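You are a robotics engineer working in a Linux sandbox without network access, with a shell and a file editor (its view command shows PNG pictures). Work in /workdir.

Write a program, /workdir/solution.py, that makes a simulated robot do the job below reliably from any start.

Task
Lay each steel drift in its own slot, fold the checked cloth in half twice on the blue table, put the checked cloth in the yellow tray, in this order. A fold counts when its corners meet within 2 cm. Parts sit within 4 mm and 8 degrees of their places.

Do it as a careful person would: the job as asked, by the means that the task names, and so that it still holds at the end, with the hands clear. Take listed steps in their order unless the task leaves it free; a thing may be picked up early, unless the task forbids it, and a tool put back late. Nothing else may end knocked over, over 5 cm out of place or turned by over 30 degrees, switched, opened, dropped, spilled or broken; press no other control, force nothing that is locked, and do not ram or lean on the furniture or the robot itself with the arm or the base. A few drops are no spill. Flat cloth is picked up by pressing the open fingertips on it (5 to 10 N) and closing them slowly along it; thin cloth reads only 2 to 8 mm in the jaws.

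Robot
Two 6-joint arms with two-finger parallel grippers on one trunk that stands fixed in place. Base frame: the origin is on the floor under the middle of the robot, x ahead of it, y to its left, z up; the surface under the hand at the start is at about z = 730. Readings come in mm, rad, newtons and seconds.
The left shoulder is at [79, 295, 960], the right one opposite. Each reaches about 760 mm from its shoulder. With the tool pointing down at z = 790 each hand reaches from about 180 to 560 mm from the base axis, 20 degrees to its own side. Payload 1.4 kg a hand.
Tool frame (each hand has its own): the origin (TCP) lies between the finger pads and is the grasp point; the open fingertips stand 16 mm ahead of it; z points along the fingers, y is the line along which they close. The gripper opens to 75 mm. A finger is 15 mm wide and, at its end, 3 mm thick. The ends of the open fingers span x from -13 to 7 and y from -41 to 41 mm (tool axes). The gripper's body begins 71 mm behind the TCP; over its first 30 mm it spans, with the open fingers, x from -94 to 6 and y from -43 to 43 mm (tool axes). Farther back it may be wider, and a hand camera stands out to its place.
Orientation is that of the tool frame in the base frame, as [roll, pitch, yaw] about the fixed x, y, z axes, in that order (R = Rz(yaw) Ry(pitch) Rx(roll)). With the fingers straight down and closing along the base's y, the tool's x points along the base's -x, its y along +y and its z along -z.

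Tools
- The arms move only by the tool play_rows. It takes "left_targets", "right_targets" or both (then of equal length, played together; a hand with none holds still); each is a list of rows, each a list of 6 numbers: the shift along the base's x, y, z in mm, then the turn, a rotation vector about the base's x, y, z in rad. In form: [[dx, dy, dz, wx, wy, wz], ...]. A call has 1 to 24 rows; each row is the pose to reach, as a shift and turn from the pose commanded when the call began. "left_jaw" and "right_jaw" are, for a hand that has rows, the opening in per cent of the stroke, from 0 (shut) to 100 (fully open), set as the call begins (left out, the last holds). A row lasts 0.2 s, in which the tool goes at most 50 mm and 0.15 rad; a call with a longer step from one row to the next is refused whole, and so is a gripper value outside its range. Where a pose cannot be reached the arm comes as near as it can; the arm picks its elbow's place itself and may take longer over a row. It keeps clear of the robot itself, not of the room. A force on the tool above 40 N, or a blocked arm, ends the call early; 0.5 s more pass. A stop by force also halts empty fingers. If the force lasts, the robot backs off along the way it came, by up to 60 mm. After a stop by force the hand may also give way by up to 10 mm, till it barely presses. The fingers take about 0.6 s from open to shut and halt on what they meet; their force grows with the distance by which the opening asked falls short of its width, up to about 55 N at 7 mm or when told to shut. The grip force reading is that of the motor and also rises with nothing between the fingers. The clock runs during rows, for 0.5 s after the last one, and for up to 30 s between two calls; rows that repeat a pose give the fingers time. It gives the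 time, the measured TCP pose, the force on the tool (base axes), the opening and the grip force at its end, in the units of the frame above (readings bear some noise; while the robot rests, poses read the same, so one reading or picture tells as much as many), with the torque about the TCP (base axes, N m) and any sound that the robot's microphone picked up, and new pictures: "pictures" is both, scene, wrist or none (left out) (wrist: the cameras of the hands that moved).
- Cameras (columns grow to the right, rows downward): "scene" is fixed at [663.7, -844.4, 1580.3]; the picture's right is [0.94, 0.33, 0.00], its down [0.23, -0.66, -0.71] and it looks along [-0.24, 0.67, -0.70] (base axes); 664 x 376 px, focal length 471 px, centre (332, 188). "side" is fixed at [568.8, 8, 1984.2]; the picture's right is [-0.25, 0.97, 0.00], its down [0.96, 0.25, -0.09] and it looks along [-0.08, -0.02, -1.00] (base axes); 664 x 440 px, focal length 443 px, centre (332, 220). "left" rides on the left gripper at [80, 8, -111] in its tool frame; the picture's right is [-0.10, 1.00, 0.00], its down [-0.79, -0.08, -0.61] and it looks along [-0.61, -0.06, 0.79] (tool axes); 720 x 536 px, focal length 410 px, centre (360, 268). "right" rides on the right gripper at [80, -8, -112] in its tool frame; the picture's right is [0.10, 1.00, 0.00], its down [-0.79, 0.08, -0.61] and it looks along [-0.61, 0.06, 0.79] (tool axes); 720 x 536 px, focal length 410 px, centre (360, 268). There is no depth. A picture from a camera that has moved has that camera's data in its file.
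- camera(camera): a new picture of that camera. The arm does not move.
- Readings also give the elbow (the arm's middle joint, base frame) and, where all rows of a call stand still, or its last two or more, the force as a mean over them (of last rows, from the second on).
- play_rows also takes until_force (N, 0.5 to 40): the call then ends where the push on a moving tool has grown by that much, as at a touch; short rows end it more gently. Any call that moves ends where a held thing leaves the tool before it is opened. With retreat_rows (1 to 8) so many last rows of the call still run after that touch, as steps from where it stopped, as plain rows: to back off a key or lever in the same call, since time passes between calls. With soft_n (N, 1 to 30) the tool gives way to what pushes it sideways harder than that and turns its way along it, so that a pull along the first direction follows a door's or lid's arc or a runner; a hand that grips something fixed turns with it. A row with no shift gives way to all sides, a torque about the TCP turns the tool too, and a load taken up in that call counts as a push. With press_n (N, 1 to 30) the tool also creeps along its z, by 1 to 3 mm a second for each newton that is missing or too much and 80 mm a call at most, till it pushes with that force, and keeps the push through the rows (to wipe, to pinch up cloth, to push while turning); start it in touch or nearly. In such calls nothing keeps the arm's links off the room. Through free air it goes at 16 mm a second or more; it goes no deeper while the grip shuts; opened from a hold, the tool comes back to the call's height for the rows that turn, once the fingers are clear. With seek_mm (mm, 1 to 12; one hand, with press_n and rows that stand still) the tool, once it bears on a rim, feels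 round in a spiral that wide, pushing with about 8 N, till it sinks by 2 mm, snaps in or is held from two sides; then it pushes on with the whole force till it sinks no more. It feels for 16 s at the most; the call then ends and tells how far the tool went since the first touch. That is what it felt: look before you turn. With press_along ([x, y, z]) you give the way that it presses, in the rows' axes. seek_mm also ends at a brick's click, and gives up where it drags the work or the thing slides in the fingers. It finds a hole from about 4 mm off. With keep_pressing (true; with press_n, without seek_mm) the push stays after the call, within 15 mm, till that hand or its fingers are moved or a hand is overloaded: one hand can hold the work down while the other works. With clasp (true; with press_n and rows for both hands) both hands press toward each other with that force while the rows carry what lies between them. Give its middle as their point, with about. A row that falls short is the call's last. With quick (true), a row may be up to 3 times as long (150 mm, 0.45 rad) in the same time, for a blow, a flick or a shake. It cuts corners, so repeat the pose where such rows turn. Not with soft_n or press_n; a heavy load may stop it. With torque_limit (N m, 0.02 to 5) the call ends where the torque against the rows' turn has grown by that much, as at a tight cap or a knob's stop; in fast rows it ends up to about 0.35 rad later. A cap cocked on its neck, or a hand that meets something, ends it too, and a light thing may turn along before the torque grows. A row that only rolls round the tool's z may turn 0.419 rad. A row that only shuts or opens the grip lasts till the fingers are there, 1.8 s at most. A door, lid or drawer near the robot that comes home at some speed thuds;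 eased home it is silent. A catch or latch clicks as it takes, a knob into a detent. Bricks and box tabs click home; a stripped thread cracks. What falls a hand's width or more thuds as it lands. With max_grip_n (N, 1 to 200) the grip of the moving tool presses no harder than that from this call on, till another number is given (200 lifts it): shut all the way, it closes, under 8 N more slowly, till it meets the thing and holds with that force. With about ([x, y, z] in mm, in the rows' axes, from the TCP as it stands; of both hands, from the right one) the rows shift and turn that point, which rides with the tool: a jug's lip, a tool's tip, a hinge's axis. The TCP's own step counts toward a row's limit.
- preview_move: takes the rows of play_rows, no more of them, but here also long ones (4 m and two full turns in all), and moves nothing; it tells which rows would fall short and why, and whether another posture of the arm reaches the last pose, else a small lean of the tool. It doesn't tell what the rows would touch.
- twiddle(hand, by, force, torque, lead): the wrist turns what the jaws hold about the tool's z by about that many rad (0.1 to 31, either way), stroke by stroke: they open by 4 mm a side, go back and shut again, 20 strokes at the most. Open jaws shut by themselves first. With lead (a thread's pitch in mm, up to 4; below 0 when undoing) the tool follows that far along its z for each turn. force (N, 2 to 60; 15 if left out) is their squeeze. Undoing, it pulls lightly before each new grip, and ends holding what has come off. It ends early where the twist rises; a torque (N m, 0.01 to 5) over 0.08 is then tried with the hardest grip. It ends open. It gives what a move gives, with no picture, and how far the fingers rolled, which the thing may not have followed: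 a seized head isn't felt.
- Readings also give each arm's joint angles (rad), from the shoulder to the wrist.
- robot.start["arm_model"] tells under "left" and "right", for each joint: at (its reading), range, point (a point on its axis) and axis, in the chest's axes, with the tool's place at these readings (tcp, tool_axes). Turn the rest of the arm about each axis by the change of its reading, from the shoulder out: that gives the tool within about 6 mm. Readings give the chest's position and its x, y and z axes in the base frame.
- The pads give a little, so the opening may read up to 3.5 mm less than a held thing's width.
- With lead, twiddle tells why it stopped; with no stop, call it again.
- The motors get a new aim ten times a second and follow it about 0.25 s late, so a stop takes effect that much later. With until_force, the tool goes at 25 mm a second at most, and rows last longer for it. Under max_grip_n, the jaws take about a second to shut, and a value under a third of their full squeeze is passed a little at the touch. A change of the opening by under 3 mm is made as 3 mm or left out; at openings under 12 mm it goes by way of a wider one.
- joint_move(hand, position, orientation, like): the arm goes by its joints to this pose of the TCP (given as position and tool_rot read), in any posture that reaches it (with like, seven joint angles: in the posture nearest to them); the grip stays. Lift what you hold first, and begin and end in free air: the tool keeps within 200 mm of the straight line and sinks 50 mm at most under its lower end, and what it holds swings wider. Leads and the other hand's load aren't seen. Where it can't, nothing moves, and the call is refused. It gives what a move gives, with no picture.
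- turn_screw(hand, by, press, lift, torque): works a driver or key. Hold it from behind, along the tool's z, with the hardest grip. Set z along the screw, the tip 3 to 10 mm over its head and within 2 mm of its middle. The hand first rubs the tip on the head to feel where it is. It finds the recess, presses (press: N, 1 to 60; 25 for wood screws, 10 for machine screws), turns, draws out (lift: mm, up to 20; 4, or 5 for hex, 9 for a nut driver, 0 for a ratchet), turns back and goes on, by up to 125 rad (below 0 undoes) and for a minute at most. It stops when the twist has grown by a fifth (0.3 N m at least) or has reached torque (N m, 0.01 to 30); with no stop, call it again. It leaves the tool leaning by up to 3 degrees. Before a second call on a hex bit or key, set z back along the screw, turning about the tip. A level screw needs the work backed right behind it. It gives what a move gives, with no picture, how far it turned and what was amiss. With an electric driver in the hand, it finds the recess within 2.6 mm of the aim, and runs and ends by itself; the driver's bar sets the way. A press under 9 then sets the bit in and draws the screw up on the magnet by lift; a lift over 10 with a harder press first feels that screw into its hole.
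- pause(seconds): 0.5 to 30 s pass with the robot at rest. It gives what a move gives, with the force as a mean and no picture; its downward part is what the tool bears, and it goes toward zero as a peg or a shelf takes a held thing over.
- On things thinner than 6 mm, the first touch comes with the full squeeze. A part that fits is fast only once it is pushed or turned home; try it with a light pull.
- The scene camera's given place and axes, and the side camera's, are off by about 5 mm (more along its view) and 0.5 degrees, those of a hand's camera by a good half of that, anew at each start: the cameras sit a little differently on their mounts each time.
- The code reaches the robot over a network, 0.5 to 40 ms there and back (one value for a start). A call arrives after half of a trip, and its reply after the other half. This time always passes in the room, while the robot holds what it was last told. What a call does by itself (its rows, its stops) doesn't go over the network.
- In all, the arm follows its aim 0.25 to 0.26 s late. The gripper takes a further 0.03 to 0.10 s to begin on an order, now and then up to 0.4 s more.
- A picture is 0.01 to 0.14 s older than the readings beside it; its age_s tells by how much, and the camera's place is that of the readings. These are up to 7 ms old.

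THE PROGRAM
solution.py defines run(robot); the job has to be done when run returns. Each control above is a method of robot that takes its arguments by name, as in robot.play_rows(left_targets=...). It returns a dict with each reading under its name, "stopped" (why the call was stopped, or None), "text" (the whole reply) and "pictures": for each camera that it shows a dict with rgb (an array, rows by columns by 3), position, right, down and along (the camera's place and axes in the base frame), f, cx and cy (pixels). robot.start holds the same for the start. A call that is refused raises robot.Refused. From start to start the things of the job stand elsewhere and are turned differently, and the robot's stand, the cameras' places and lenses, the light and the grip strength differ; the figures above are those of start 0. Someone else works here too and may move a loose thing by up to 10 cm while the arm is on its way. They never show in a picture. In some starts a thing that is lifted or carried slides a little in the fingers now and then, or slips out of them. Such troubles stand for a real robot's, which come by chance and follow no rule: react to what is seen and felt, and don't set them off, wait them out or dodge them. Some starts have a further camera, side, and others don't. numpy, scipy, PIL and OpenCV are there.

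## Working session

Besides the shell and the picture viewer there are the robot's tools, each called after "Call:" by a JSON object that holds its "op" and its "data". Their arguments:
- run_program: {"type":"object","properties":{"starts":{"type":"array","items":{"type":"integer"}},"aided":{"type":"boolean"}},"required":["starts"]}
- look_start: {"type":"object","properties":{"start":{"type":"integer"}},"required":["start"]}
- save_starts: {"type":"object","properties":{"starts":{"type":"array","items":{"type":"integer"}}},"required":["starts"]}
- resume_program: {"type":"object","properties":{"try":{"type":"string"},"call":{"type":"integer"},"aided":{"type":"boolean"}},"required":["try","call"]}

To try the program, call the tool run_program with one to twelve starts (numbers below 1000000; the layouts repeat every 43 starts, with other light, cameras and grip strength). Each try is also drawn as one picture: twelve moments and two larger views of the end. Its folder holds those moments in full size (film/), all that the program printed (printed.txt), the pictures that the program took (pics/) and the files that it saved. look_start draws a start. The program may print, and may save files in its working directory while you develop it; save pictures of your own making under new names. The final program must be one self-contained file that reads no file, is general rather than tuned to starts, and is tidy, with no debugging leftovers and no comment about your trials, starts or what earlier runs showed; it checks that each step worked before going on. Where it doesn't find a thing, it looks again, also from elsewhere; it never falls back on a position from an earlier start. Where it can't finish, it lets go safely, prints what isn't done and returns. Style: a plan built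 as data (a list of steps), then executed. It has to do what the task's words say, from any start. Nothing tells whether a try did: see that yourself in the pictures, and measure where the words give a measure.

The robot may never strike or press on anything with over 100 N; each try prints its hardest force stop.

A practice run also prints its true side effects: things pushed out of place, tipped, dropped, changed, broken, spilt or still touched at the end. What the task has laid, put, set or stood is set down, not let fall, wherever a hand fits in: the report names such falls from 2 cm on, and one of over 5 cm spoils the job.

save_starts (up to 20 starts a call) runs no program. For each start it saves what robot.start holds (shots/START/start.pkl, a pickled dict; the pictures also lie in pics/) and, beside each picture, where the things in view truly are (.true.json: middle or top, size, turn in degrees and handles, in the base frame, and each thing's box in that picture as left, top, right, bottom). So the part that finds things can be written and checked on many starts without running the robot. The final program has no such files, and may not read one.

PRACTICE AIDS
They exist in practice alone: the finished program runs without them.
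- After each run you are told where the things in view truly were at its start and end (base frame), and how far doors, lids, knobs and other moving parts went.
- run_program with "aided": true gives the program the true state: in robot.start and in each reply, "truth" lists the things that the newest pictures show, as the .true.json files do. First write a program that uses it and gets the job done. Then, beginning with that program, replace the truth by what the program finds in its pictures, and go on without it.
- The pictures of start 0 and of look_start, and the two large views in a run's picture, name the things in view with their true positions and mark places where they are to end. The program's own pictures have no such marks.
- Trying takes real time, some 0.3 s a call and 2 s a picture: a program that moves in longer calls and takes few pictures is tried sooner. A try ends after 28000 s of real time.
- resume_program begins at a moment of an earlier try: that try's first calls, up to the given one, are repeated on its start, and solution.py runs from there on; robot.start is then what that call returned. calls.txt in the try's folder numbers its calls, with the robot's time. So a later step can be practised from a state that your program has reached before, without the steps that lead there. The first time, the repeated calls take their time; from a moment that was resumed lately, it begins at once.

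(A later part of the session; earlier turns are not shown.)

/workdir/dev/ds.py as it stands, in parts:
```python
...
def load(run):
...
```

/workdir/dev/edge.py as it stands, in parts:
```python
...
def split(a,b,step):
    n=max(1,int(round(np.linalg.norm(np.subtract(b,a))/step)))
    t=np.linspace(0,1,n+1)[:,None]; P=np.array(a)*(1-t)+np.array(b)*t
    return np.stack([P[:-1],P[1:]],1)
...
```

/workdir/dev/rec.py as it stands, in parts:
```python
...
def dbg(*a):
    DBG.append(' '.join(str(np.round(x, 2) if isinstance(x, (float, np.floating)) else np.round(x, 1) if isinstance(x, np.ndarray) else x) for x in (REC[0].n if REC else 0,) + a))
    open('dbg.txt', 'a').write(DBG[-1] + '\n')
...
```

Call:
{"op": "run_program", "data": {"starts": [273,275,290,291,295,260,266,268,277,298], "aided": true}}

```text
start 273: the program ran to its end; ended at 499 s after 276 calls; force stops 0; side effects: none; picture: runs/120_start273/film.png
truly, at the start (base frame, mm): long drift middle [309.0, 207.0, 738.0], turned -90.0 degrees; medium drift middle [432.0, 151.0, 738.0], turned 84.0 degrees; short drift middle [485.0, 91.0, 738.0], turned -90.0 degrees; stubby drift middle [552.0, 370.0, 738.0], turned -169.0 degrees; tiny drift middle [386.0, 50.0, 738.0], turned -167.0 degrees; checked cloth middle [574.0, -138.0, 731.0], its own corners [[404.0, 4.0, 731.0], [435.0, -310.0, 731.0], [747.0, -280.0, 731.0], [717.0, 34.0, 731.0]], 100% lying open; blue table top [595.0, -65.0, 730.0], turned -90.0 degrees; yellow tray top [440.0, -448.0, 734.0], turned -93.0 degrees; yellow tray middle [440.0, -448.0, 745.0], turned -93.0 degrees
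truly, at the end (base frame, mm): long drift middle [629.0, 287.0, 754.0], turned 0.0 degrees; medium drift middle [629.0, 239.0, 754.0], turned 0.0 degrees; short drift middle [629.0, 191.0, 754.0], turned 0.0 degrees; stubby drift middle [629.0, 141.0, 754.0], turned -178.0 degrees; tiny drift middle [629.0, 95.0, 754.0], turned 180.0 degrees; checked cloth middle [434.0, -457.0, 738.0], its own corners [[509.0, -387.0, 737.0], [510.0, -383.0, 739.0], [512.0, -387.0, 740.0], [513.0, -390.0, 735.0]], 26% lying open; blue table top [595.0, -65.0, 730.0], turned -90.0 degrees; yellow tray top [440.0, -448.0, 734.0], turned -93.0 degrees; yellow tray middle [440.0, -448.0, 745.0], turned -93.0 degrees; door middle [-149.0, 472.0, 999.0], turned to 0.0 degrees (shut 0.0, open 100.0)
truly, parts that move: door turns from 0 (shut) to 100 (open) degrees: 0 at the start, 0 to 0 on the way, 0 at the end
The drifts lie in their slots, and the folded cloth lies in the tray.
188 scoop jaws 2.2 3.0 behind 0.0 | 202 fold1 L -5,3,4 R 0,3,6 top 10 | 211 fold1 L 2,6,3 R 4,0,5 top 10 | 226 scoop jaws 6.3 6.7 behind 0.0 | 240 fold2 2,5,2 6,5,5 2,3,5 XY 7 ALL 9 top 17 | 255 fold2 -4,3,2 -3,8,5 -2,3,5 XY 8 ALL 9 top 17 | 275 seen [ 432.6 -455. ] -0.0 [155.  152.4] 1.02 off [-9.7 -8.5] | 275 end -4,3,2 -3,7,4 -1,3,5 XY 7 ALL 8 top 24

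start 275: the program ran to its end; ended at 471 s after 272 calls; force stops 0; side effects: none; picture: runs/120_start275/film.png
truly, at the start (base frame, mm): long drift middle [324.0, 361.0, 738.0], turned -91.0 degrees; medium drift middle [261.0, 316.0, 738.0], turned -94.0 degrees; short drift middle [367.0, 235.0, 738.0], turned -95.0 degrees; stubby drift middle [395.0, 438.0, 738.0], turned 179.0 degrees; tiny drift middle [413.0, 190.0, 738.0], turned -90.0 degrees; checked cloth middle [479.0, -16.0, 731.0], its own corners [[310.0, 128.0, 731.0], [338.0, -187.0, 731.0], [651.0, -160.0, 731.0], [624.0, 155.0, 731.0]], 100% lying open; blue table top [495.0, 35.0, 730.0], turned -90.0 degrees; yellow tray top [390.0, -348.0, 734.0], turned -92.0 degrees; yellow tray middle [390.0, -348.0, 745.0], turned -92.0 degrees
truly, at the end (base frame, mm): long drift middle [529.0, 385.0, 754.0], turned 0.0 degrees; medium drift middle [529.0, 337.0, 754.0], turned 0.0 degrees; short drift middle [529.0, 290.0, 754.0], turned -1.0 degrees; stubby drift middle [529.0, 242.0, 754.0], turned 180.0 degrees; tiny drift middle [529.0, 194.0, 754.0], turned 0.0 degrees; checked cloth middle [386.0, -334.0, 738.0], its own corners [[458.0, -262.0, 736.0], [460.0, -256.0, 740.0], [461.0, -261.0, 740.0], [461.0, -264.0, 735.0]], 27% lying open; blue table top [495.0, 35.0, 730.0], turned -90.0 degrees; yellow tray top [390.0, -348.0, 734.0], turned -92.0 degrees; yellow tray middle [390.0, -348.0, 745.0], turned -92.0 degrees
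The drifts lie in their slots, and the folded cloth lies in the tray.
181 scoop jaws 2.4 2.4 behind 0.0 | 195 fold1 L -5,3,2 R -1,4,6 top 10 | 204 fold1 L 1,5,2 R 3,2,5 top 9 | 219 scoop jaws 4.8 5.8 behind 0.0 | 234 fold2 2,5,1 15,5,3 7,1,4 XY 15 ALL 16 top 23 | 249 fold2 -4,3,1 -1,15,4 1,7,4 XY 15 ALL 15 top 24 | 271 seen [ 378.  -331.4] 0.02 [157.6 154.9] 1.02 off [-8.5 15.7] | 271 end -3,2,1 -1,8,5 0,3,5 XY 8 ALL 9 top 23

start 290: the program ran to its end; ended at 543 s after 296 calls; force stops 0; side effects: none; picture: runs/120_start290/film.png
truly, at the start (base frame, mm): long drift middle [406.0, 164.0, 738.0], turned -97.0 degrees; medium drift middle [332.0, 238.0, 738.0], turned 65.0 degrees; short drift middle [466.0, 117.0, 738.0], turned 96.0 degrees; stubby drift middle [489.0, 288.0, 738.0], turned -65.0 degrees; tiny drift middle [514.0, 145.0, 738.0], turned -92.0 degrees; checked cloth middle [485.0, -137.0, 731.0], its own corners [[312.0, 2.0, 731.0], [349.0, -312.0, 731.0], [661.0, -276.0, 731.0], [626.0, 38.0, 731.0]], 100% lying open; blue table top [595.0, -65.0, 730.0], turned -90.0 degrees; yellow tray top [566.0, -421.0, 734.0], turned -89.0 degrees
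truly, at the end (base frame, mm): long drift middle [629.0, 287.0, 754.0], turned 0.0 degrees; medium drift middle [629.0, 239.0, 754.0], turned 0.0 degrees; short drift middle [629.0, 191.0, 754.0], turned 180.0 degrees; stubby drift middle [629.0, 141.0, 754.0], turned 0.0 degrees; tiny drift middle [629.0, 94.0, 754.0], turned 0.0 degrees; checked cloth middle [504.0, -70.0, 732.0], its own corners [[682.0, -69.0, 733.0], [398.0, -200.0, 739.0], [381.0, -194.0, 731.0], [675.0, -75.0, 731.0]], 52% lying open; blue table top [595.0, -65.0, 730.0], turned -90.0 degrees; yellow tray top [566.0, -421.0, 734.0], turned -89.0 degrees; door middle [-149.0, 472.0, 999.0], turned to 0.0 degrees (shut 0.0, open 100.0); yellow tray middle [566.0, -421.0, 745.0], turned -89.0 degrees
truly, parts that move: door turns from 0 (shut) to 100 (open) degrees: 0 at the start, 0 to 0 on the way, 0 at the end
  103  5 (left hand): the held thing left the tool; the commanded po
  176  6 (left hand): the held thing left the tool; the commanded po
  255 REACH
Could not fold the cloth again: the folded cloth's end cannot be taken up.
Not done: fold the cloth again; turn the folded cloth to the tray; put the cloth in the tray; take the hands clear
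234 scoop jaws 3.0 2.4 behind 0.0 | 248 fold1 L -4,9,2 R 13,12,8 top 20 | 260 fold1 L 7,7,2 R 17,-7,8 top 20 | 268 no corners | 274 no corners | 280 no corners | 286 no corners | 292 no corners | 294 FAILED Trouble("the folded cloth's end cannot be taken up") Traceback (most recent call last):
  File "solution.py", line 1882, in run
    action(*arguments)
    ~~~~~~^^^^^^^^^^^^
  File "solution.py", line 2016, in g
    f(*a)
    ~^^^^
  File "solution.py", line 1767, in second_fold
    raise

start 291: the program ran to its end; ended at 499 s after 277 calls; force stops 0; side effects: none; picture: runs/120_start291/film.png
truly, at the start (base frame, mm): long drift middle [395.0, 266.0, 738.0], turned -91.0 degrees; medium drift middle [386.0, 436.0, 738.0], turned 67.0 degrees; short drift middle [496.0, 245.0, 738.0], turned -88.0 degrees; stubby drift middle [335.0, 284.0, 738.0], turned 84.0 degrees; tiny drift middle [487.0, 463.0, 738.0], turned -118.0 degrees; checked cloth middle [586.0, 34.0, 731.0], its own corners [[435.0, 196.0, 731.0], [427.0, -120.0, 731.0], [740.0, -128.0, 731.0], [750.0, 187.0, 731.0]], 100% lying open; blue table top [595.0, 85.0, 730.0], turned -90.0 degrees; yellow tray top [474.0, -305.0, 734.0], turned -86.0 degrees; yellow tray middle [474.0, -305.0, 745.0], turned -86.0 degrees
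truly, at the end (base frame, mm): long drift middle [630.0, 436.0, 754.0], turned 0.0 degrees; medium drift middle [629.0, 387.0, 754.0], turned 0.0 degrees; short drift middle [629.0, 340.0, 754.0], turned 0.0 degrees; stubby drift middle [629.0, 291.0, 754.0], turned 0.0 degrees; tiny drift middle [629.0, 243.0, 754.0], turned -180.0 degrees; checked cloth middle [476.0, -299.0, 738.0], its own corners [[541.0, -219.0, 736.0], [548.0, -219.0, 739.0], [550.0, -222.0, 740.0], [545.0, -223.0, 735.0]], 27% lying open; blue table top [595.0, 85.0, 730.0], turned -90.0 degrees; yellow tray top [474.0, -305.0, 734.0], turned -86.0 degrees; yellow tray middle [474.0, -305.0, 745.0], turned -86.0 degrees
  259  1 (right hand): the force on the tool changed by as much as w
The drifts lie in their slots, and the folded cloth lies in the tray.
183 scoop jaws 2.3 2.7 behind 0.0 | 197 fold1 L -4,4,2 R 2,6,6 top 8 | 206 fold1 L 2,5,1 R 4,1,5 top 8 | 221 scoop jaws 6.3 6.5 behind 0.0 | 235 fold2 2,4,1 10,0,4 3,-5,5 XY 10 ALL 10 top 20 | 250 fold2 -4,3,1 3,9,4 5,2,5 XY 9 ALL 10 top 20 | 274 seen [ 466.3 -296.6] 0.05 [159.7 153.2] 1.02 off [-2.6  5.4] | 274 end -4,4,1 3,4,4 5,1,5 XY 9 ALL 10 top 22

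start 295: the program ran to its end; ended at 837 s after 466 calls; force stops 1, the hardest at 40 N; side effects: none; picture: runs/120_start295/film.png
truly, at the start (base frame, mm): long drift middle [307.0, 204.0, 738.0], turned -99.0 degrees; medium drift middle [254.0, 330.0, 738.0], turned -92.0 degrees; short drift middle [357.0, 181.0, 738.0], turned -93.0 degrees; stubby drift middle [358.0, 428.0, 738.0], turned 146.0 degrees; tiny drift middle [397.0, 316.0, 738.0], turned -91.0 degrees; checked cloth middle [402.0, -37.0, 731.0], its own corners [[225.0, 96.0, 731.0], [272.0, -216.0, 731.0], [583.0, -170.0, 731.0], [536.0, 142.0, 731.0]], 100% lying open; blue table top [495.0, 35.0, 730.0], turned -90.0 degrees; yellow tray top [476.0, -342.0, 734.0], turned -84.0 degrees; yellow tray middle [476.0, -342.0, 745.0], turned -84.0 degrees
truly, at the end (base frame, mm): long drift middle [529.0, 386.0, 754.0], turned 0.0 degrees; medium drift middle [529.0, 337.0, 754.0], turned 0.0 degrees; short drift middle [529.0, 291.0, 754.0], turned 0.0 degrees; stubby drift middle [529.0, 242.0, 754.0], turned 180.0 degrees; tiny drift middle [529.0, 193.0, 754.0], turned 0.0 degrees; checked cloth middle [472.0, -346.0, 738.0], its own corners [[535.0, -265.0, 736.0], [537.0, -260.0, 739.0], [539.0, -264.0, 740.0], [538.0, -266.0, 735.0]], 27% lying open; blue table top [495.0, 35.0, 730.0], turned -90.0 degrees; yellow tray top [476.0, -342.0, 734.0], turned -84.0 degrees; yellow tray middle [476.0, -342.0, 745.0], turned -84.0 degrees
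  45  13 (left hand): the held thing left the tool; the commanded p
  275  4 (left hand): the force on the tool passed its limit at 40 N
The drifts lie in their slots, and the folded cloth lies in the tray.
357 scoop jaws 3.1 2.4 behind 0.0 | 371 fold1 L -6,3,3 R -1,4,7 top 9 | 380 fold1 L 2,5,2 R 3,1,7 top 9 | 395 scoop jaws 3.7 6.1 behind 0.0 | 410 fold2 2,5,1 17,4,3 9,0,3 XY 17 ALL 17 top 28 | 425 fold2 -4,3,1 1,17,3 3,9,4 XY 17 ALL 17 top 27 | 443 seen [476.6 -45.5] 0.64 [124.   71.2] 0.62 off [  2.3 293.9] | 445 end -4,3,1 0,16,3 2,7,3 XY 16 ALL 16 top 26 | 465 seen [ 467.6 -341.3] 0.12 [158.3 150.3] 1.02 off [-6.8 -1.9] | 465 end -3,1,1 -1,6,4 1,2,5 XY 6 ALL 7 top 24

start 260: the program ran to its end; ended at 487 s after 265 calls; force stops 0; side effects: none; picture: runs/120_start260/film.png
truly, at the start (base frame, mm): long drift middle [417.0, 245.0, 738.0], turned -92.0 degrees; medium drift middle [348.0, 169.0, 738.0], turned -107.0 degrees; short drift middle [458.0, 225.0, 738.0], turned -96.0 degrees; stubby drift middle [460.0, 394.0, 738.0], turned 103.0 degrees; tiny drift middle [477.0, 118.0, 738.0], turned -103.0 degrees; checked cloth middle [516.0, -73.0, 731.0], its own corners [[341.0, 63.0, 731.0], [384.0, -250.0, 731.0], [694.0, -208.0, 731.0], [653.0, 104.0, 731.0]], 100% lying open; blue table top [595.0, -15.0, 730.0], turned -90.0 degrees; yellow tray top [495.0, -387.0, 734.0], turned -93.0 degrees; yellow tray middle [495.0, -387.0, 745.0], turned -93.0 degrees
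truly, at the end (base frame, mm): long drift middle [629.0, 336.0, 754.0], turned 0.0 degrees; medium drift middle [629.0, 288.0, 754.0], turned 0.0 degrees; short drift middle [629.0, 241.0, 754.0], turned 0.0 degrees; stubby drift middle [629.0, 191.0, 754.0], turned 0.0 degrees; tiny drift middle [629.0, 144.0, 754.0], turned 0.0 degrees; checked cloth middle [498.0, -384.0, 738.0], its own corners [[572.0, -315.0, 736.0], [579.0, -310.0, 741.0], [579.0, -313.0, 742.0], [575.0, -318.0, 735.0]], 27% lying open; blue table top [595.0, -15.0, 730.0], turned -90.0 degrees; yellow tray top [495.0, -387.0, 734.0], turned -93.0 degrees; yellow tray middle [495.0, -387.0, 745.0], turned -93.0 degrees; door middle [-149.0, 522.0, 999.0], turned to 0.0 degrees (shut 0.0, open 100.0)
truly, parts that move: door turns from 0 (shut) to 100 (open) degrees: 0 at the start, 0 to 0 on the way, 0 at the end
The drifts lie in their slots, and the folded cloth lies in the tray.
177 scoop jaws 2.3 2.9 behind 0.0 | 191 fold1 L -6,3,2 R 0,3,6 top 10 | 200 fold1 L 2,5,2 R 4,0,6 top 10 | 213 scoop jaws 3.8 5.8 behind 0.0 | 228 fold2 2,5,1 14,1,5 9,-2,5 XY 14 ALL 14 top 23 | 243 fold2 -3,2,1 3,13,6 5,8,6 XY 13 ALL 14 top 23 | 264 seen [ 489.6 -375.4] -0.04 [159.8 149.4] 1.03 off [0.3 5.9] | 264 end -3,3,1 4,8,6 4,5,7 XY 8 ALL 10 top 24

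start 266: the program ran to its end; ended at 673 s after 378 calls; force stops 0; side effects: none; picture: runs/120_start266/film.png
truly, at the start (base frame, mm): long drift middle [410.0, 238.0, 738.0], turned -99.0 degrees; medium drift middle [327.0, 251.0, 738.0], turned 115.0 degrees; short drift middle [457.0, 286.0, 738.0], turned -91.0 degrees; stubby drift middle [421.0, 416.0, 738.0], turned -23.0 degrees; tiny drift middle [497.0, 164.0, 738.0], turned -122.0 degrees; checked cloth middle [562.0, -28.0, 731.0], its own corners [[402.0, 125.0, 731.0], [412.0, -190.0, 731.0], [725.0, -181.0, 731.0], [717.0, 134.0, 731.0]], 100% lying open; blue table top [595.0, 35.0, 730.0], turned -90.0 degrees; yellow tray top [587.0, -342.0, 734.0], turned -79.0 degrees
truly, at the end (base frame, mm): long drift middle [629.0, 385.0, 754.0], turned 0.0 degrees; medium drift middle [629.0, 337.0, 754.0], turned -180.0 degrees; short drift middle [629.0, 290.0, 754.0], turned -1.0 degrees; stubby drift middle [629.0, 242.0, 754.0], turned 0.0 degrees; tiny drift middle [629.0, 195.0, 754.0], turned 0.0 degrees; checked cloth middle [588.0, -347.0, 739.0], its own corners [[663.0, -276.0, 737.0], [653.0, -264.0, 742.0], [656.0, -271.0, 741.0], [663.0, -277.0, 735.0]], 27% lying open; blue table top [595.0, 35.0, 730.0], turned -90.0 degrees; yellow tray top [587.0, -342.0, 734.0], turned -79.0 degrees; yellow tray middle [587.0, -342.0, 745.0], turned -79.0 degrees
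truly, parts that move: top tool chest drawer slides from 0 (shut) to 375 (open) mm: 0 at the start, 0 to 0 on the way, 0 at the end
  64  4 (left hand): the held thing left the tool; the commanded po
  163  6 (left hand): the held thing left the tool; the commanded po
  292 REACH
The drifts lie in their slots, and the folded cloth lies in the tray.
269 scoop jaws 2.3 2.3 behind 0.0 | 283 fold1 L -3,2,1 R 0,3,7 top 10 | 294 fold1 L 1,4,1 R 4,1,8 top 10 | 309 scoop jaws 6.0 4.7 behind 0.0 | 312 fold1 L 2,2,1 R 6,4,11 top 21 | 326 scoop jaws 4.7 5.5 behind 0.0 | 341 fold2 -2,-2,1 16,13,5 9,11,6 XY 23 ALL 23 top 24 | 356 fold2 1,-3,1 -11,17,6 -10,11,6 XY 23 ALL 23 top 24 | 377 seen [ 582.6 -342. ] 0.05 [155.3 148.3] 1.03 off [-4.7  0.7] | 377 end 0,1,2 -10,13,7 -7,6,6 XY 16 ALL 17 top 31

start 268: the program ran to its end; ended at 645 s after 341 calls; force stops 0; side effects: none; picture: runs/120_start268/film.png
truly, at the start (base frame, mm): long drift middle [498.0, 107.0, 738.0], turned -176.0 degrees; medium drift middle [366.0, 319.0, 738.0], turned 79.0 degrees; short drift middle [448.0, 193.0, 738.0], turned -102.0 degrees; stubby drift middle [514.0, 249.0, 738.0], turned 118.0 degrees; tiny drift middle [356.0, 188.0, 738.0], turned -115.0 degrees; checked cloth middle [535.0, -85.0, 731.0], its own corners [[362.0, 53.0, 731.0], [400.0, -260.0, 731.0], [712.0, -223.0, 731.0], [674.0, 91.0, 731.0]], 100% lying open; blue table top [595.0, -15.0, 730.0], turned -90.0 degrees; yellow tray top [522.0, -403.0, 734.0], turned -93.0 degrees; yellow tray middle [522.0, -403.0, 745.0], turned -93.0 degrees
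truly, at the end (base frame, mm): long drift middle [629.0, 336.0, 754.0], turned 180.0 degrees; medium drift middle [629.0, 287.0, 754.0], turned 0.0 degrees; short drift middle [629.0, 240.0, 754.0], turned 0.0 degrees; stubby drift middle [629.0, 192.0, 754.0], turned 179.0 degrees; tiny drift middle [629.0, 144.0, 754.0], turned 0.0 degrees; checked cloth middle [521.0, -397.0, 738.0], its own corners [[592.0, -326.0, 736.0], [594.0, -319.0, 740.0], [596.0, -320.0, 742.0], [595.0, -327.0, 735.0]], 26% lying open; blue table top [595.0, -15.0, 730.0], turned -90.0 degrees; yellow tray top [522.0, -403.0, 734.0], turned -93.0 degrees; yellow tray middle [522.0, -403.0, 745.0], turned -93.0 degrees; door middle [-149.0, 522.0, 999.0], turned to 0.0 degrees (shut 0.0, open 100.0)
truly, parts that move: door turns from 0 (shut) to 100 (open) degrees: 0 at the start, 0 to 0 on the way, 0 at the end; second tool chest drawer slides from 0 (shut) to 375 (open) mm: 0 at the start, 0 to 0 on the way, 0 at the end; top tool chest drawer slides from 0 (shut) to 375 (open) mm: 0 at the start, 0 to 0 on the way, 0 at the end
  41  5 (left hand): the held thing left the tool; the commanded po
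  248 REACH
The drifts lie in their slots, and the folded cloth lies in the tray.
225 scoop jaws 2.6 2.3 behind 0.0 | 239 fold1 L -5,3,3 R -1,3,5 top 9 | 249 fold1 L 1,5,2 R 3,1,5 top 8 | 266 scoop jaws 5.9 5.3 behind 0.0 | 269 fold1 L 1,4,2 R 1,3,2 top 12 | 278 fold1 L 1,5,2 R 0,2,2 top 9 | 291 scoop jaws 3.6 6.6 behind 0.0 | 305 fold2 1,4,1 14,2,5 9,-3,5 XY 14 ALL 15 top 28 | 320 fold2 -4,2,1 1,14,5 4,8,6 XY 14 ALL 14 top 28 | 340 seen [ 520.5 -398.7] 0.02 [159.4 154. ] 1.02 off [-5.5  6.3] | 340 end -3,1,1 -1,8,5 1,7,7 XY 8 ALL 9 top 24

start 277: the program ran to its end; ended at 563 s after 320 calls; force stops 0; side effects: none; picture: runs/120_start277/film.png
truly, at the start (base frame, mm): long drift middle [314.0, 258.0, 738.0], turned -87.0 degrees; medium drift middle [237.0, 210.0, 738.0], turned 81.0 degrees; short drift middle [358.0, 267.0, 738.0], turned -93.0 degrees; stubby drift middle [352.0, 431.0, 738.0], turned -120.0 degrees; tiny drift middle [410.0, 173.0, 738.0], turned -103.0 degrees; checked cloth middle [474.0, -15.0, 731.0], its own corners [[286.0, 101.0, 731.0], [361.0, -205.0, 731.0], [665.0, -127.0, 731.0], [592.0, 173.0, 731.0]], 100% lying open; blue table top [495.0, 35.0, 730.0], turned -90.0 degrees; yellow tray top [377.0, -344.0, 734.0], turned -84.0 degrees; yellow tray middle [377.0, -344.0, 745.0], turned -84.0 degrees
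truly, at the end (base frame, mm): long drift middle [529.0, 386.0, 754.0], turned 0.0 degrees; medium drift middle [529.0, 337.0, 754.0], turned 0.0 degrees; short drift middle [529.0, 290.0, 754.0], turned 0.0 degrees; stubby drift middle [529.0, 241.0, 754.0], turned -180.0 degrees; tiny drift middle [529.0, 195.0, 754.0], turned 0.0 degrees; checked cloth middle [380.0, -335.0, 738.0], its own corners [[446.0, -255.0, 737.0], [448.0, -252.0, 740.0], [449.0, -253.0, 741.0], [449.0, -259.0, 735.0]], 26% lying open; blue table top [495.0, 35.0, 730.0], turned -90.0 degrees; yellow tray top [377.0, -344.0, 734.0], turned -84.0 degrees; yellow tray middle [377.0, -344.0, 745.0], turned -84.0 degrees
The drifts lie in their slots, and the folded cloth lies in the tray.
203 scoop jaws 2.3 2.3 behind 0.0 | 217 fold1 L -5,5,3 R 1,6,7 top 9 | 226 fold1 L 2,6,3 R 5,2,7 top 9 | 241 scoop jaws 3.5 4.7 behind 0.0 | 244 fold1 L 2,6,3 R 5,1,2 top 13 | 252 fold1 L 3,5,3 R 5,1,1 top 10 | 267 scoop jaws 3.5 6.6 behind 0.0 | 282 fold2 3,4,2 11,3,8 7,1,10 XY 11 ALL 13 top 23 | 297 fold2 -4,4,2 -1,11,8 0,7,10 XY 11 ALL 13 top 23 | 319 seen [ 378.2 -336. ] 0.09 [157.7 151.2] 1.03 off [-1.9  9.7] | 319 end -3,4,2 -1,7,5 0,6,6 XY 7 ALL 8 top 22

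start 298: the program ran to its end; ended at 487 s after 272 calls; force stops 0; side effects: none; picture: runs/120_start298/film.png
truly, at the start (base frame, mm): long drift middle [410.0, 230.0, 738.0], turned -90.0 degrees; medium drift middle [349.0, 301.0, 738.0], turned -66.0 degrees; short drift middle [458.0, 150.0, 738.0], turned 99.0 degrees; stubby drift middle [451.0, 303.0, 738.0], turned 85.0 degrees; tiny drift middle [503.0, 117.0, 738.0], turned -85.0 degrees; checked cloth middle [535.0, -85.0, 731.0], its own corners [[362.0, 53.0, 731.0], [400.0, -260.0, 731.0], [712.0, -223.0, 731.0], [674.0, 91.0, 731.0]], 100% lying open; blue table top [595.0, -15.0, 730.0], turned -90.0 degrees; yellow tray top [541.0, -387.0, 734.0], turned -88.0 degrees
truly, at the end (base frame, mm): long drift middle [629.0, 337.0, 754.0], turned 0.0 degrees; medium drift middle [629.0, 288.0, 754.0], turned 0.0 degrees; short drift middle [629.0, 240.0, 754.0], turned -180.0 degrees; stubby drift middle [629.0, 192.0, 754.0], turned 0.0 degrees; tiny drift middle [629.0, 144.0, 754.0], turned 0.0 degrees; checked cloth middle [539.0, -386.0, 738.0], its own corners [[611.0, -314.0, 737.0], [613.0, -309.0, 739.0], [613.0, -313.0, 740.0], [616.0, -317.0, 735.0]], 26% lying open; blue table top [595.0, -15.0, 730.0], turned -90.0 degrees; yellow tray top [541.0, -387.0, 734.0], turned -88.0 degrees; yellow tray middle [541.0, -387.0, 745.0], turned -88.0 degrees; door middle [-149.0, 522.0, 999.0], turned to 0.0 degrees (shut 0.0, open 100.0)
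truly, parts that move: door turns from 0 (shut) to 100 (open) degrees: 0 at the start, 0 to 0 on the way, 0 at the end
  199 REACH
The drifts lie in their slots, and the folded cloth lies in the tray.
176 scoop jaws 2.4 2.4 behind 0.0 | 190 fold1 L -8,4,2 R 2,5,3 top 10 | 200 fold1 L 2,8,2 R 4,0,3 top 10 | 215 scoop jaws 5.0 6.2 behind 0.0 | 230 fold2 2,6,1 13,9,4 7,6,6 XY 15 ALL 16 top 25 | 250 fold2 -6,3,2 -5,15,4 -4,9,6 XY 15 ALL 16 top 24 | 271 seen [ 535.1 -384.9] -0.01 [158.3 149.8] 1.03 off [-6.3  3.8] | 271 end -5,3,2 -3,8,4 -3,4,5 XY 8 ALL 9 top 24
```

```bash
cd /workdir; awk '$1>=205' runs/120_start290/dbg.txt | grep -v "^  " | cut -c1-200 | head -50; python3 dev/mm.py 4 120_start290:234:scene 120_start290:236:scene 120_start290:239:scene 120_start290:244:scene 120_start290:246:scene 120_start290:248:scene 120_start290:260:scene 120_start290:248:right 2>&1 | tail -1; cat dev/mm.py
```

```text
206 aim right [-0.3  2.4  0.5  0.3 -0.2  0.1]
212 tray [ 560. -422.] 0.0 [222. 222.] 1.24
212 step 12 find the tray
214 cloth [ 484.9 -132.8] 0.12 [320.7 309.8] 1.01
214 slide to [ 527.5 -124.8] 0.0
222 cloth [ 524.4 -124.8] -0.0 [317.6 312.4] 1.01
225 corner 49.7 [ 5.1 -0.9] -0.06
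226 corner 100.1 [ 1.2 -3.5] 0.02
234 T scoop jaws 3.0 2.4 behind 0.0
234 t lifted 400,30,54 401,-281,61 653,-296,0 662,23,0 jaws 3.0 2.4
235 t high 324,32,145 326,-281,152 506,-293,0 511,25,0 jaws 3.0 2.4
236 corner 35.37 [-2.9 -6.5] -0.01
236 corner 22.36 [-11.5  -6.5] 0.0
236 bottom [-7.2 -6.5] -0.03 273.18
237 t spread 406,33,78 407,-280,80 503,-292,0 512,26,0 jaws 3.0 2.4
238 corner 46.68 [0.9 3.5] 0.02
238 corner 50.76 [-1.6 -2.5] 0.0
238 bottom [-0.4  0.5] -0.01 279.02
241 t landed 463,31,9 461,-283,14 495,-295,1 509,23,0 jaws 3.0 2.4
242 corner 207.43 [-3.4 -4.2] -0.1
242 corner 215.97 [-7.8 -0.4] 0.24
242 bottom [-5.5 -2.5] -0.02 269.48
244 t pinned 467,30,2 465,-283,5 489,-297,0 510,22,0 jaws 2.9 2.4
246 t opened 498,32,6 496,-282,8 482,-294,0 502,23,0 jaws 59.8 59.7
248 T fold1 L -4,9,2 R 13,12,8 top 20
250 cloth [ 420.9 -125.1] 0.0 [156.1 327.5] 1.01
250 step 13 fold the cloth once
250 slide to [519. -72.] -1.3
255 odd REACH
258 odd REACH
260 T fold1 L 7,7,2 R 17,-7,8 top 20
263 aim left [-3.5  4.4 -3.3 -1.1  1.3  0.6]
263 aim right [ 3.2  0.6  6.6  1.  -0.2 -0.1]
264 cloth [502.6 -60. ] 0.39 [322.5 166.8] 1.01
267 corner 144.42 [ 13.4 -33.9] -0.01
268 corner 149.67 [-0.1 -3.8] 0.0
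268 T no corners
270 cloth [502.6 -60. ] 0.39 [322.7 166.9] 1.01
273 corner 165.96 [ 13.4 -37.4] 0.05
274 corner 144.1 [-0.2 -2.8] -0.01
274 T no corners
276 cloth [502.6 -60. ] 0.39 [322.7 167. ] 1.01
279 corner 160.42 [ 13.3 -37.4] 0.05
280 corner 126.93 [ 0.9 -3.4] 0.0
280 T no corners
282 cloth [502.7 -60.1] 0.39 [322.7 166.7] 1.01
285 corner 163.71 [ 13.3 -37.4] 0.05
286 corner 159.95 [ 0.9 -3.4] 0.0
286 T no corners
288 cloth [502.8 -60.1] 0.39 [322.8 166.7] 1.01
import pickle,sys,cv2,numpy as np,glob
# usage: mm.py ncols run:idx:cam ...   (idx may be negative; zoomed on the cloth)
ims=[]
for a in sys.argv[2:]:
    r,i,c=a.split(':'); d=(glob.glob(f'runs/{r}') or sorted(glob.glob(f'runs/{r}*')))[0]; log=pickle.load(open(d+'/log.pkl','rb')); i=int(i); i=max(j for j in range(i%len(log)+1) if c in log[j][2].get('pictures',{})); o=log[i][2]; p=o['pictures'][c]; r_=p['rgb'][:,:,::-1]
    if c in('scene','side'):
        T=[t for t in o.get('truth') or [] if t['name']=='checked cloth']
        X=np.array(T[0].get('centre',T[0].get('middle')) if T else [450,-60,730.],float); q=X-p['position']; u=p['f']*(q@p['right'])/(q@p['along'])+p['cx']; v=p['f']*(q@p['down'])/(q@p['along'])+p['cy']
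        k=2.9; im=cv2.warpAffine(r_,np.array([[k,0,240-k*u],[0,k,160-k*v]]),(480,320),flags=cv2.INTER_CUBIC)
    else: im=cv2.resize(r_[:480],(480,320),interpolation=cv2.INTER_AREA)
    cv2.putText(im,f'{d[5:]} {i} {c}',(5,18),0,0.6,(0,255,0),2); ims.append(im)
n=int(sys.argv[1])
while len(ims)%n: ims.append(ims[0]*0)
cv2.imwrite('dev/m1.png',np.vstack([np.hstack(ims[i:i+n]) for i in range(0,len(ims),n)]))
```

```bash
cd /workdir; python3 dev/mm.py 4 120_start290:234:scene 120_start290:235:scene 120_start290:237:scene 120_start290:241:scene 120_start290:244:scene 120_start290:246:scene 120_start290:248:scene 120_start290:260:scene 120_start290:248:left 120_start290:248:right 120_start290:267:left 120_start290:268:right
```

```text
(no output)
```

View /workdir/dev/m1.png

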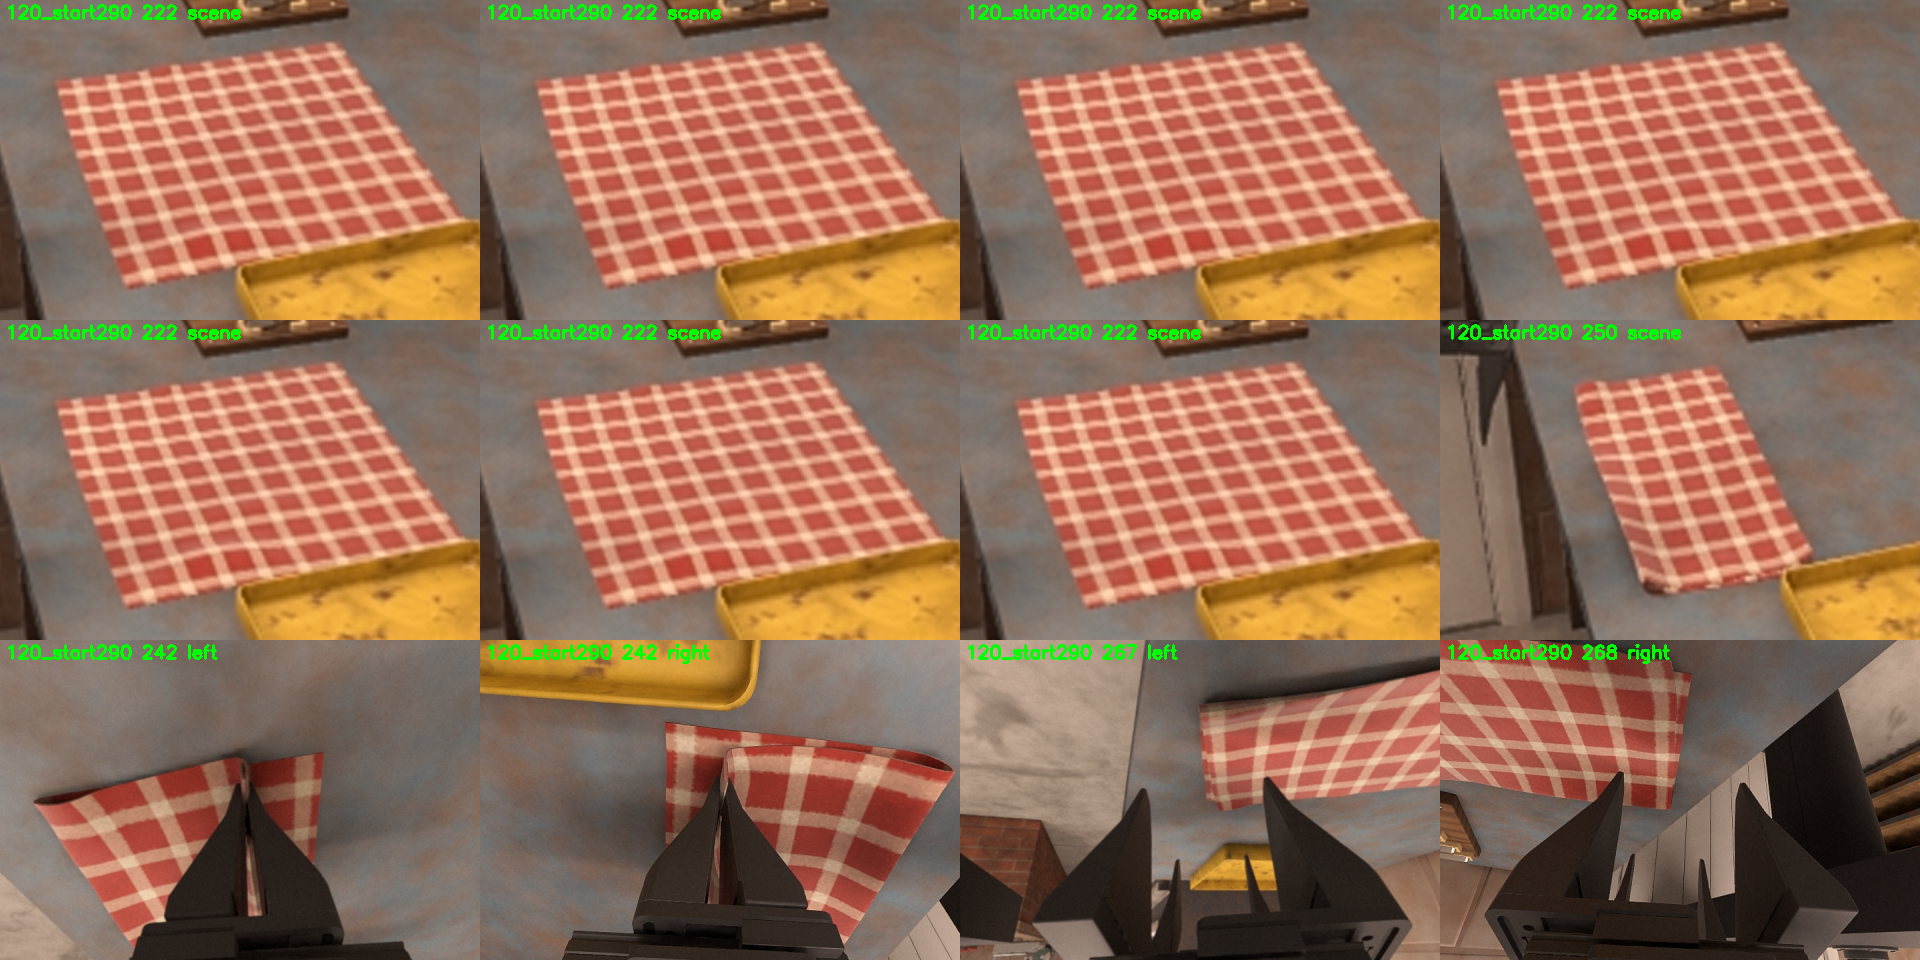

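```bash
cd /workdir; python3 - <<'E'
import pickle,cv2,numpy as np
log=pickle.load(open('runs/120_start290/log.pkl','rb'))
a=log[267][2]['pictures']['left']['rgb']; b=log[268][2]['pictures']['right']['rgb']
s=log[264][2]['pictures']['scene']['rgb']; s=cv2.resize(s[100:290,200:455],(720,536),interpolation=cv2.INTER_CUBIC)
s2=log[250][2]['pictures']['scene']['rgb']; s2=cv2.resize(s2[100:290,170:425],(720,536),interpolation=cv2.INTER_CUBIC)
cv2.imwrite('dev/m1.png',np.vstack([np.hstack([a,b]),np.hstack([s2,s])])[:,:,::-1])
for i in (222,250,264,267): print([t for t in log[i][2]['truth'] if t['name']=='checked cloth'])
E
```

```text
[{'name': 'checked cloth', 'centre': [525.0, -130.0, 731.0], 'corners': [[368.0, -287.0, 731.0], [681.0, -290.0, 731.0], [684.0, 28.0, 731.0], [371.0, 32.0, 731.0]], 'top_z': 737.0, 'own_corners': [[371.0, 32.0, 731.0], [368.0, -287.0, 731.0], [681.0, -290.0, 731.0], [684.0, 28.0, 731.0]], 'lies_open': 1.0}]
[{'name': 'checked cloth', 'centre': [421.0, -129.0, 732.0], 'corners': [[344.0, -286.0, 750.0], [495.0, -280.0, 739.0], [496.0, 34.0, 733.0], [343.0, 31.0, 731.0]], 'top_z': 750.0, 'own_corners': [[496.0, 34.0, 733.0], [495.0, -280.0, 739.0], [482.0, -292.0, 731.0], [500.0, 25.0, 731.0]], 'lies_open': 0.53}]
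[{'name': 'checked cloth', 'centre': [504.0, -70.0, 732.0], 'corners': [[381.0, -194.0, 731.0], [682.0, -69.0, 733.0], [613.0, 69.0, 731.0], [331.0, -63.0, 750.0]], 'top_z': 750.0, 'own_corners': [[682.0, -69.0, 733.0], [398.0, -200.0, 739.0], [381.0, -194.0, 731.0], [675.0, -75.0, 731.0]], 'lies_open': 0.52}]
[{'name': 'checked cloth', 'centre': [504.0, -70.0, 732.0], 'corners': [[381.0, -194.0, 731.0], [682.0, -69.0, 733.0], [613.0, 69.0, 731.0], [331.0, -63.0, 750.0]], 'top_z': 750.0, 'own_corners': [[682.0, -69.0, 733.0], [398.0, -200.0, 739.0], [381.0, -194.0, 731.0], [675.0, -75.0, 731.0]], 'lies_open': 0.52}]
```

View /workdir/dev/m1.png

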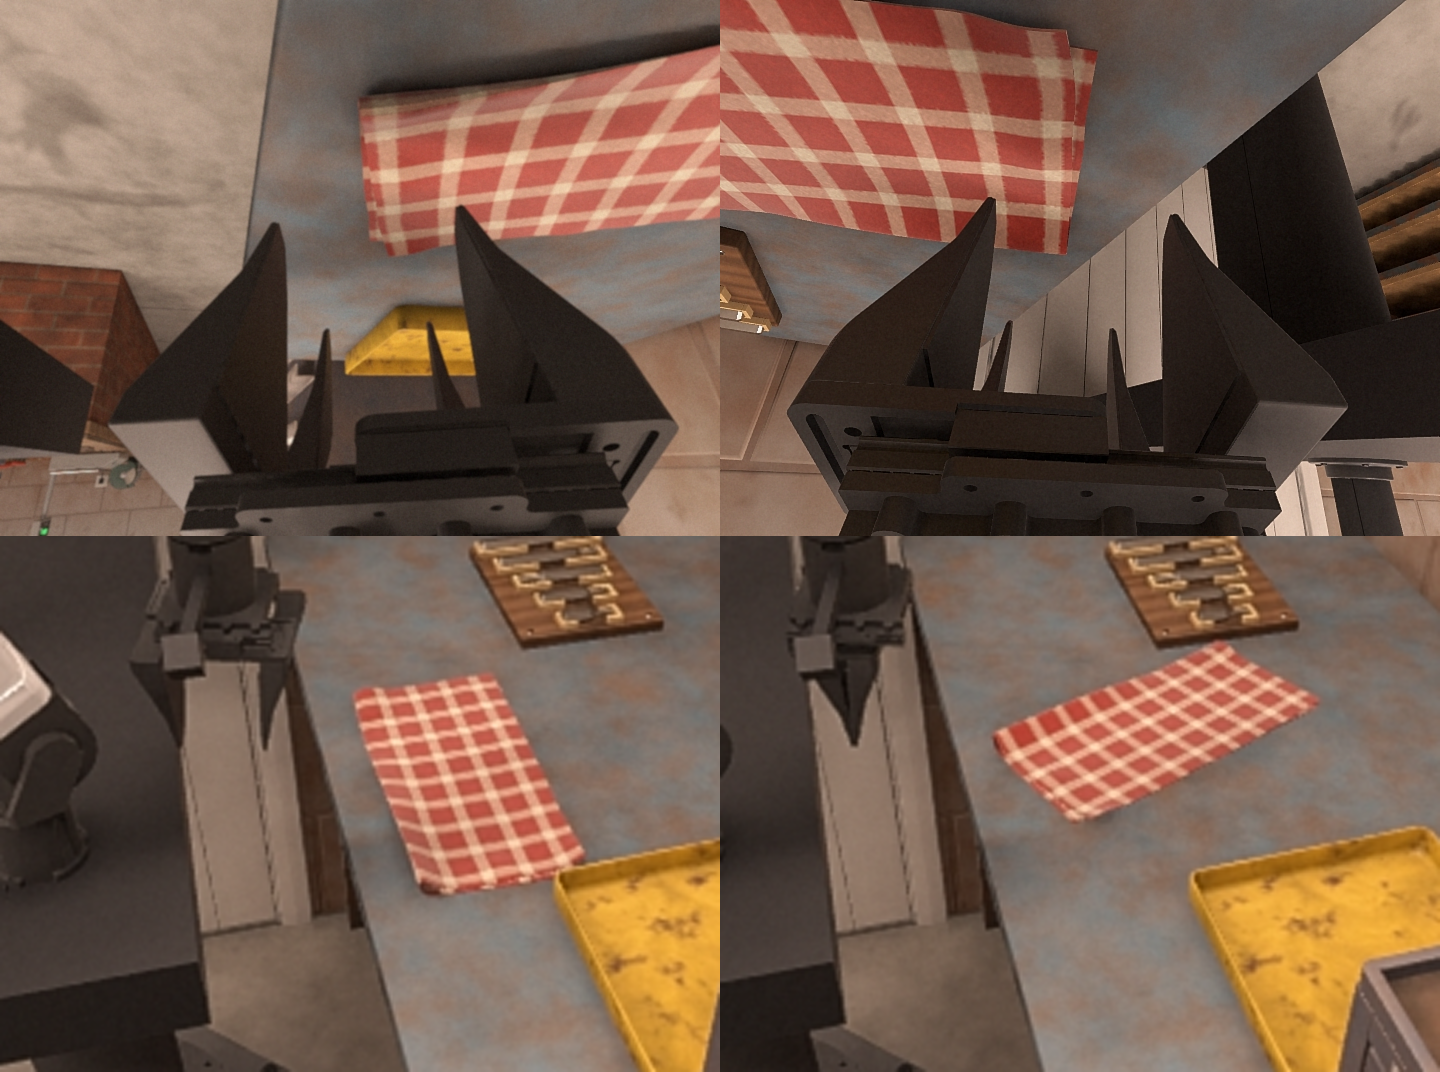

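```bash
cd /workdir; cat > dev/f1.py <<'E'
import glob,re,sys,numpy as np
for d in sorted(glob.glob('runs/*_start*')):
    if int(d[5:8])<int(sys.argv[1]): continue
    try: L=open(d+'/dbg.txt').read().split('\n')
    except: continue
    S={}; cor=[]; bot=[]
    for l in L:
        m=re.match(r'\d+ t (\w+) (\S+) (\S+) (\S+) (\S+) jaws (\S+) (\S+)',l)
        if m: S[m[1]]=np.array([[int(v) for v in m[k].split(',')] for k in (2,3,4,5)]); S[m[1]+'j']=m[6]+' '+m[7]
        m=re.match(r'\d+ bottom \[(.*)\] (\S+)',l)
        if m: bot.append(m[1].split()[0])
        m=re.match(r'\d+ T fold1 (L \S+ R \S+ top \d+)',l)
        if m and 'opened' in S:
            c=S['spread']; o=np.argsort(-c[:,2]); top=sorted(o[:2],key=lambda i:-c[i,1]); low=sorted(o[2:],key=lambda i:-c[i,1])
            print(d[5:],m[1].ljust(28),'liftz',S['lifted'][top,2],S['liftedj'],'gap',(S['landed'][low,0]-S['landed'][top,0]),'drag',*[S[k][low,0]-c[low,0] for k in ('landed','pinned','opened')],'bot',*bot); break
E
python3 dev/f1.py 104
```

```text
104_start44 L -8,3,3 R 1,6,4 top 28      liftz [59 58] 2.3 2.3 gap [48 40] drag [-3 -1] [-4  0] [-15  -9] bot -4.4 1.9 -1.5
104_start46 L -5,2,3 R 2,4,4 top 8       liftz [57 60] 2.5 2.8 gap [45 41] drag [-4 -1] [-4  1] [-11  -8] bot -9. 1.6 -1.6
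104_start47 L -6,4,3 R -1,6,7 top 13     liftz [56 61] 2.5 2.5 gap [47 42] drag [-2  1] [-5  2] [-9 -3] bot -8.9 0.7 -0.8
104_start50 L -4,0,3 R -3,1,5 top 6      liftz [58 60] 2.3 2.3 gap [46 43] drag [-2  1] [-3  1] [-12  -4] bot -12.7 1.3 -0.5
104_start52 L -7,4,2 R 0,5,5 top 11      liftz [60 60] 2.8 2.3 gap [50 41] drag [-4 -2] [-4  1] [-12  -8] bot -8. 0.5 -1.4
104_start56 L -8,4,2 R 1,5,3 top 10      liftz [56 55] 2.4 2.4 gap [48 39] drag [-3 -1] [-4  0] [-10 -10] bot 0.4 1.4 -1.1
104_start64 L -5,2,2 R 0,4,5 top 9       liftz [58 58] 2.5 2.5 gap [46 43] drag [-3  2] [-3  1] [-10  -2] bot -8.2 1.5 -0.
104_start70 L -8,4,3 R 1,5,6 top 15      liftz [60 60] 2.2 2.2 gap [50 41] drag [-1  2] [-2  3] [-8 -4] bot -10.5 -0.2 1.4
104_start87 L -6,2,2 R -2,5,5 top 20     liftz [58 59] 2.2 2.5 gap [46 43] drag [-4 -1] [-2 -2] [-9 -4] bot -0.6 1.1 -1.8
104_start89 L -11,2,16 R 0,6,5 top 17    liftz [56 58] 2.4 2.4 gap [48 41] drag [-4  0] [-4  0] [-13  -9] bot -6.2 1.4 -1.7
104_start90 L -9,4,2 R -1,5,4 top 15     liftz [60 60] 2.5 2.5 gap [47 44] drag [-4  2] [-5  1] [-13  -9] bot -14.7 0.8 0.6
104_start93 L -4,3,4 R 0,6,4 top 6       liftz [59 61] 2.5 2.5 gap [47 41] drag [-2 -3] [-2  0] [-9 -4] bot -9. 1.5 -2.
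108_start144 L -5,3,2 R 0,5,7 top 9       liftz [55 59] 2.3 2.3 gap [44 39] drag [-4 -1] [-5  1] [-11  -6] bot -6.4 0.9 -3.1
108_start146 L -7,5,2 R 0,5,6 top 12      liftz [55 57] 2.4 2.4 gap [48 42] drag [-2  3] [-1  2] [-8 -3] bot -1.5 0.5 -0.
108_start152 L -3,-1,2 R 0,4,6 top 8      liftz [55 57] 2.8 2.5 gap [46 42] drag [-4  3] [-5  1] [-12  -9] bot -1.8 -0.9 -1.1
108_start161 L -4,3,1 R 0,3,4 top 9       liftz [56 56] 2.3 2.9 gap [46 41] drag [-6  2] [-6  2] [-13  -4] bot -2.5 -0.1 -1.3
108_start162 L -4,2,1 R -1,3,5 top 8      liftz [56 56] 2.4 2.4 gap [46 42] drag [-3  2] [-4  2] [-13  -4] bot -8. 0.7 -0.6
108_start166 L -5,2,3 R 1,3,4 top 8       liftz [57 57] 2.3 2.9 gap [45 41] drag [-5  2] [-5  2] [-12  -8] bot -2.7 -0.9 -1.6
119_start270 L -4,3,3 R -1,5,9 top 10     liftz [56 57] 2.3 2.3 gap [45 40] drag [-3  1] [-1  2] [-11  -9] bot -4.2 0.9 -2.5
119_start281 L -5,3,1 R -1,4,6 top 8      liftz [58 59] 2.2 2.5 gap [45 43] drag [-2  3] [-3  3] [-9 -9] bot -8.1 0.7 -1.1
120_start260 L -6,3,2 R 0,3,6 top 10      liftz [57 57] 2.3 2.9 gap [46 41] drag [-4  0] [-4  1] [-11  -9] bot -5.8 0.7 -2.9
120_start266 L -3,2,1 R 0,3,7 top 10      liftz [56 56] 2.3 2.3 gap [45 41] drag [0 0] [1 0] [ -5 -10] bot -4.7 0.5 -1.9
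120_start268 L -5,3,3 R -1,3,5 top 9      liftz [57 57] 2.6 2.3 gap [48 40] drag [-3  1] [-4  3] [-12  -7] bot -5.2 -1.3 -1.8
120_start273 L -5,3,4 R 0,3,6 top 10      liftz [55 59] 2.2 3.0 gap [46 40] drag [-3  1] [-2  1] [-11  -8] bot -9.5 2. -1.7
120_start275 L -5,3,2 R -1,4,6 top 10     liftz [57 57] 2.4 2.4 gap [47 42] drag [-3  0] [-3  0] [-13  -8] bot -5. 0. -0.7
120_start277 L -5,5,3 R 1,6,7 top 9       liftz [59 59] 2.3 2.3 gap [46 41] drag [-3 -1] [-3  1] [-1 -3] bot -5. 1. -1.6
120_start290 L -4,9,2 R 13,12,8 top 20    liftz [54 61] 3.0 2.4 gap [46 34] drag [-3 -8] [ -2 -14] [-10 -21] bot -7.2 -0.4 -5.5
120_start291 L -4,4,2 R 2,6,6 top 8       liftz [55 56] 2.3 2.7 gap [45 43] drag [-2  1] [-4 -1] [-10  -9] bot -11.9 0. -0.4
120_start295 L -6,3,3 R -1,4,7 top 9      liftz [59 58] 3.1 2.4 gap [46 43] drag [-2  4] [-2  4] [-12  -6] bot -5.9 -1.3 0.1
120_start298 L -8,4,2 R 2,5,3 top 10      liftz [55 56] 2.4 2.4 gap [48 39] drag [-3 -1] [-1  2] [-5 -4] bot -2. 0.9 -1.2
```

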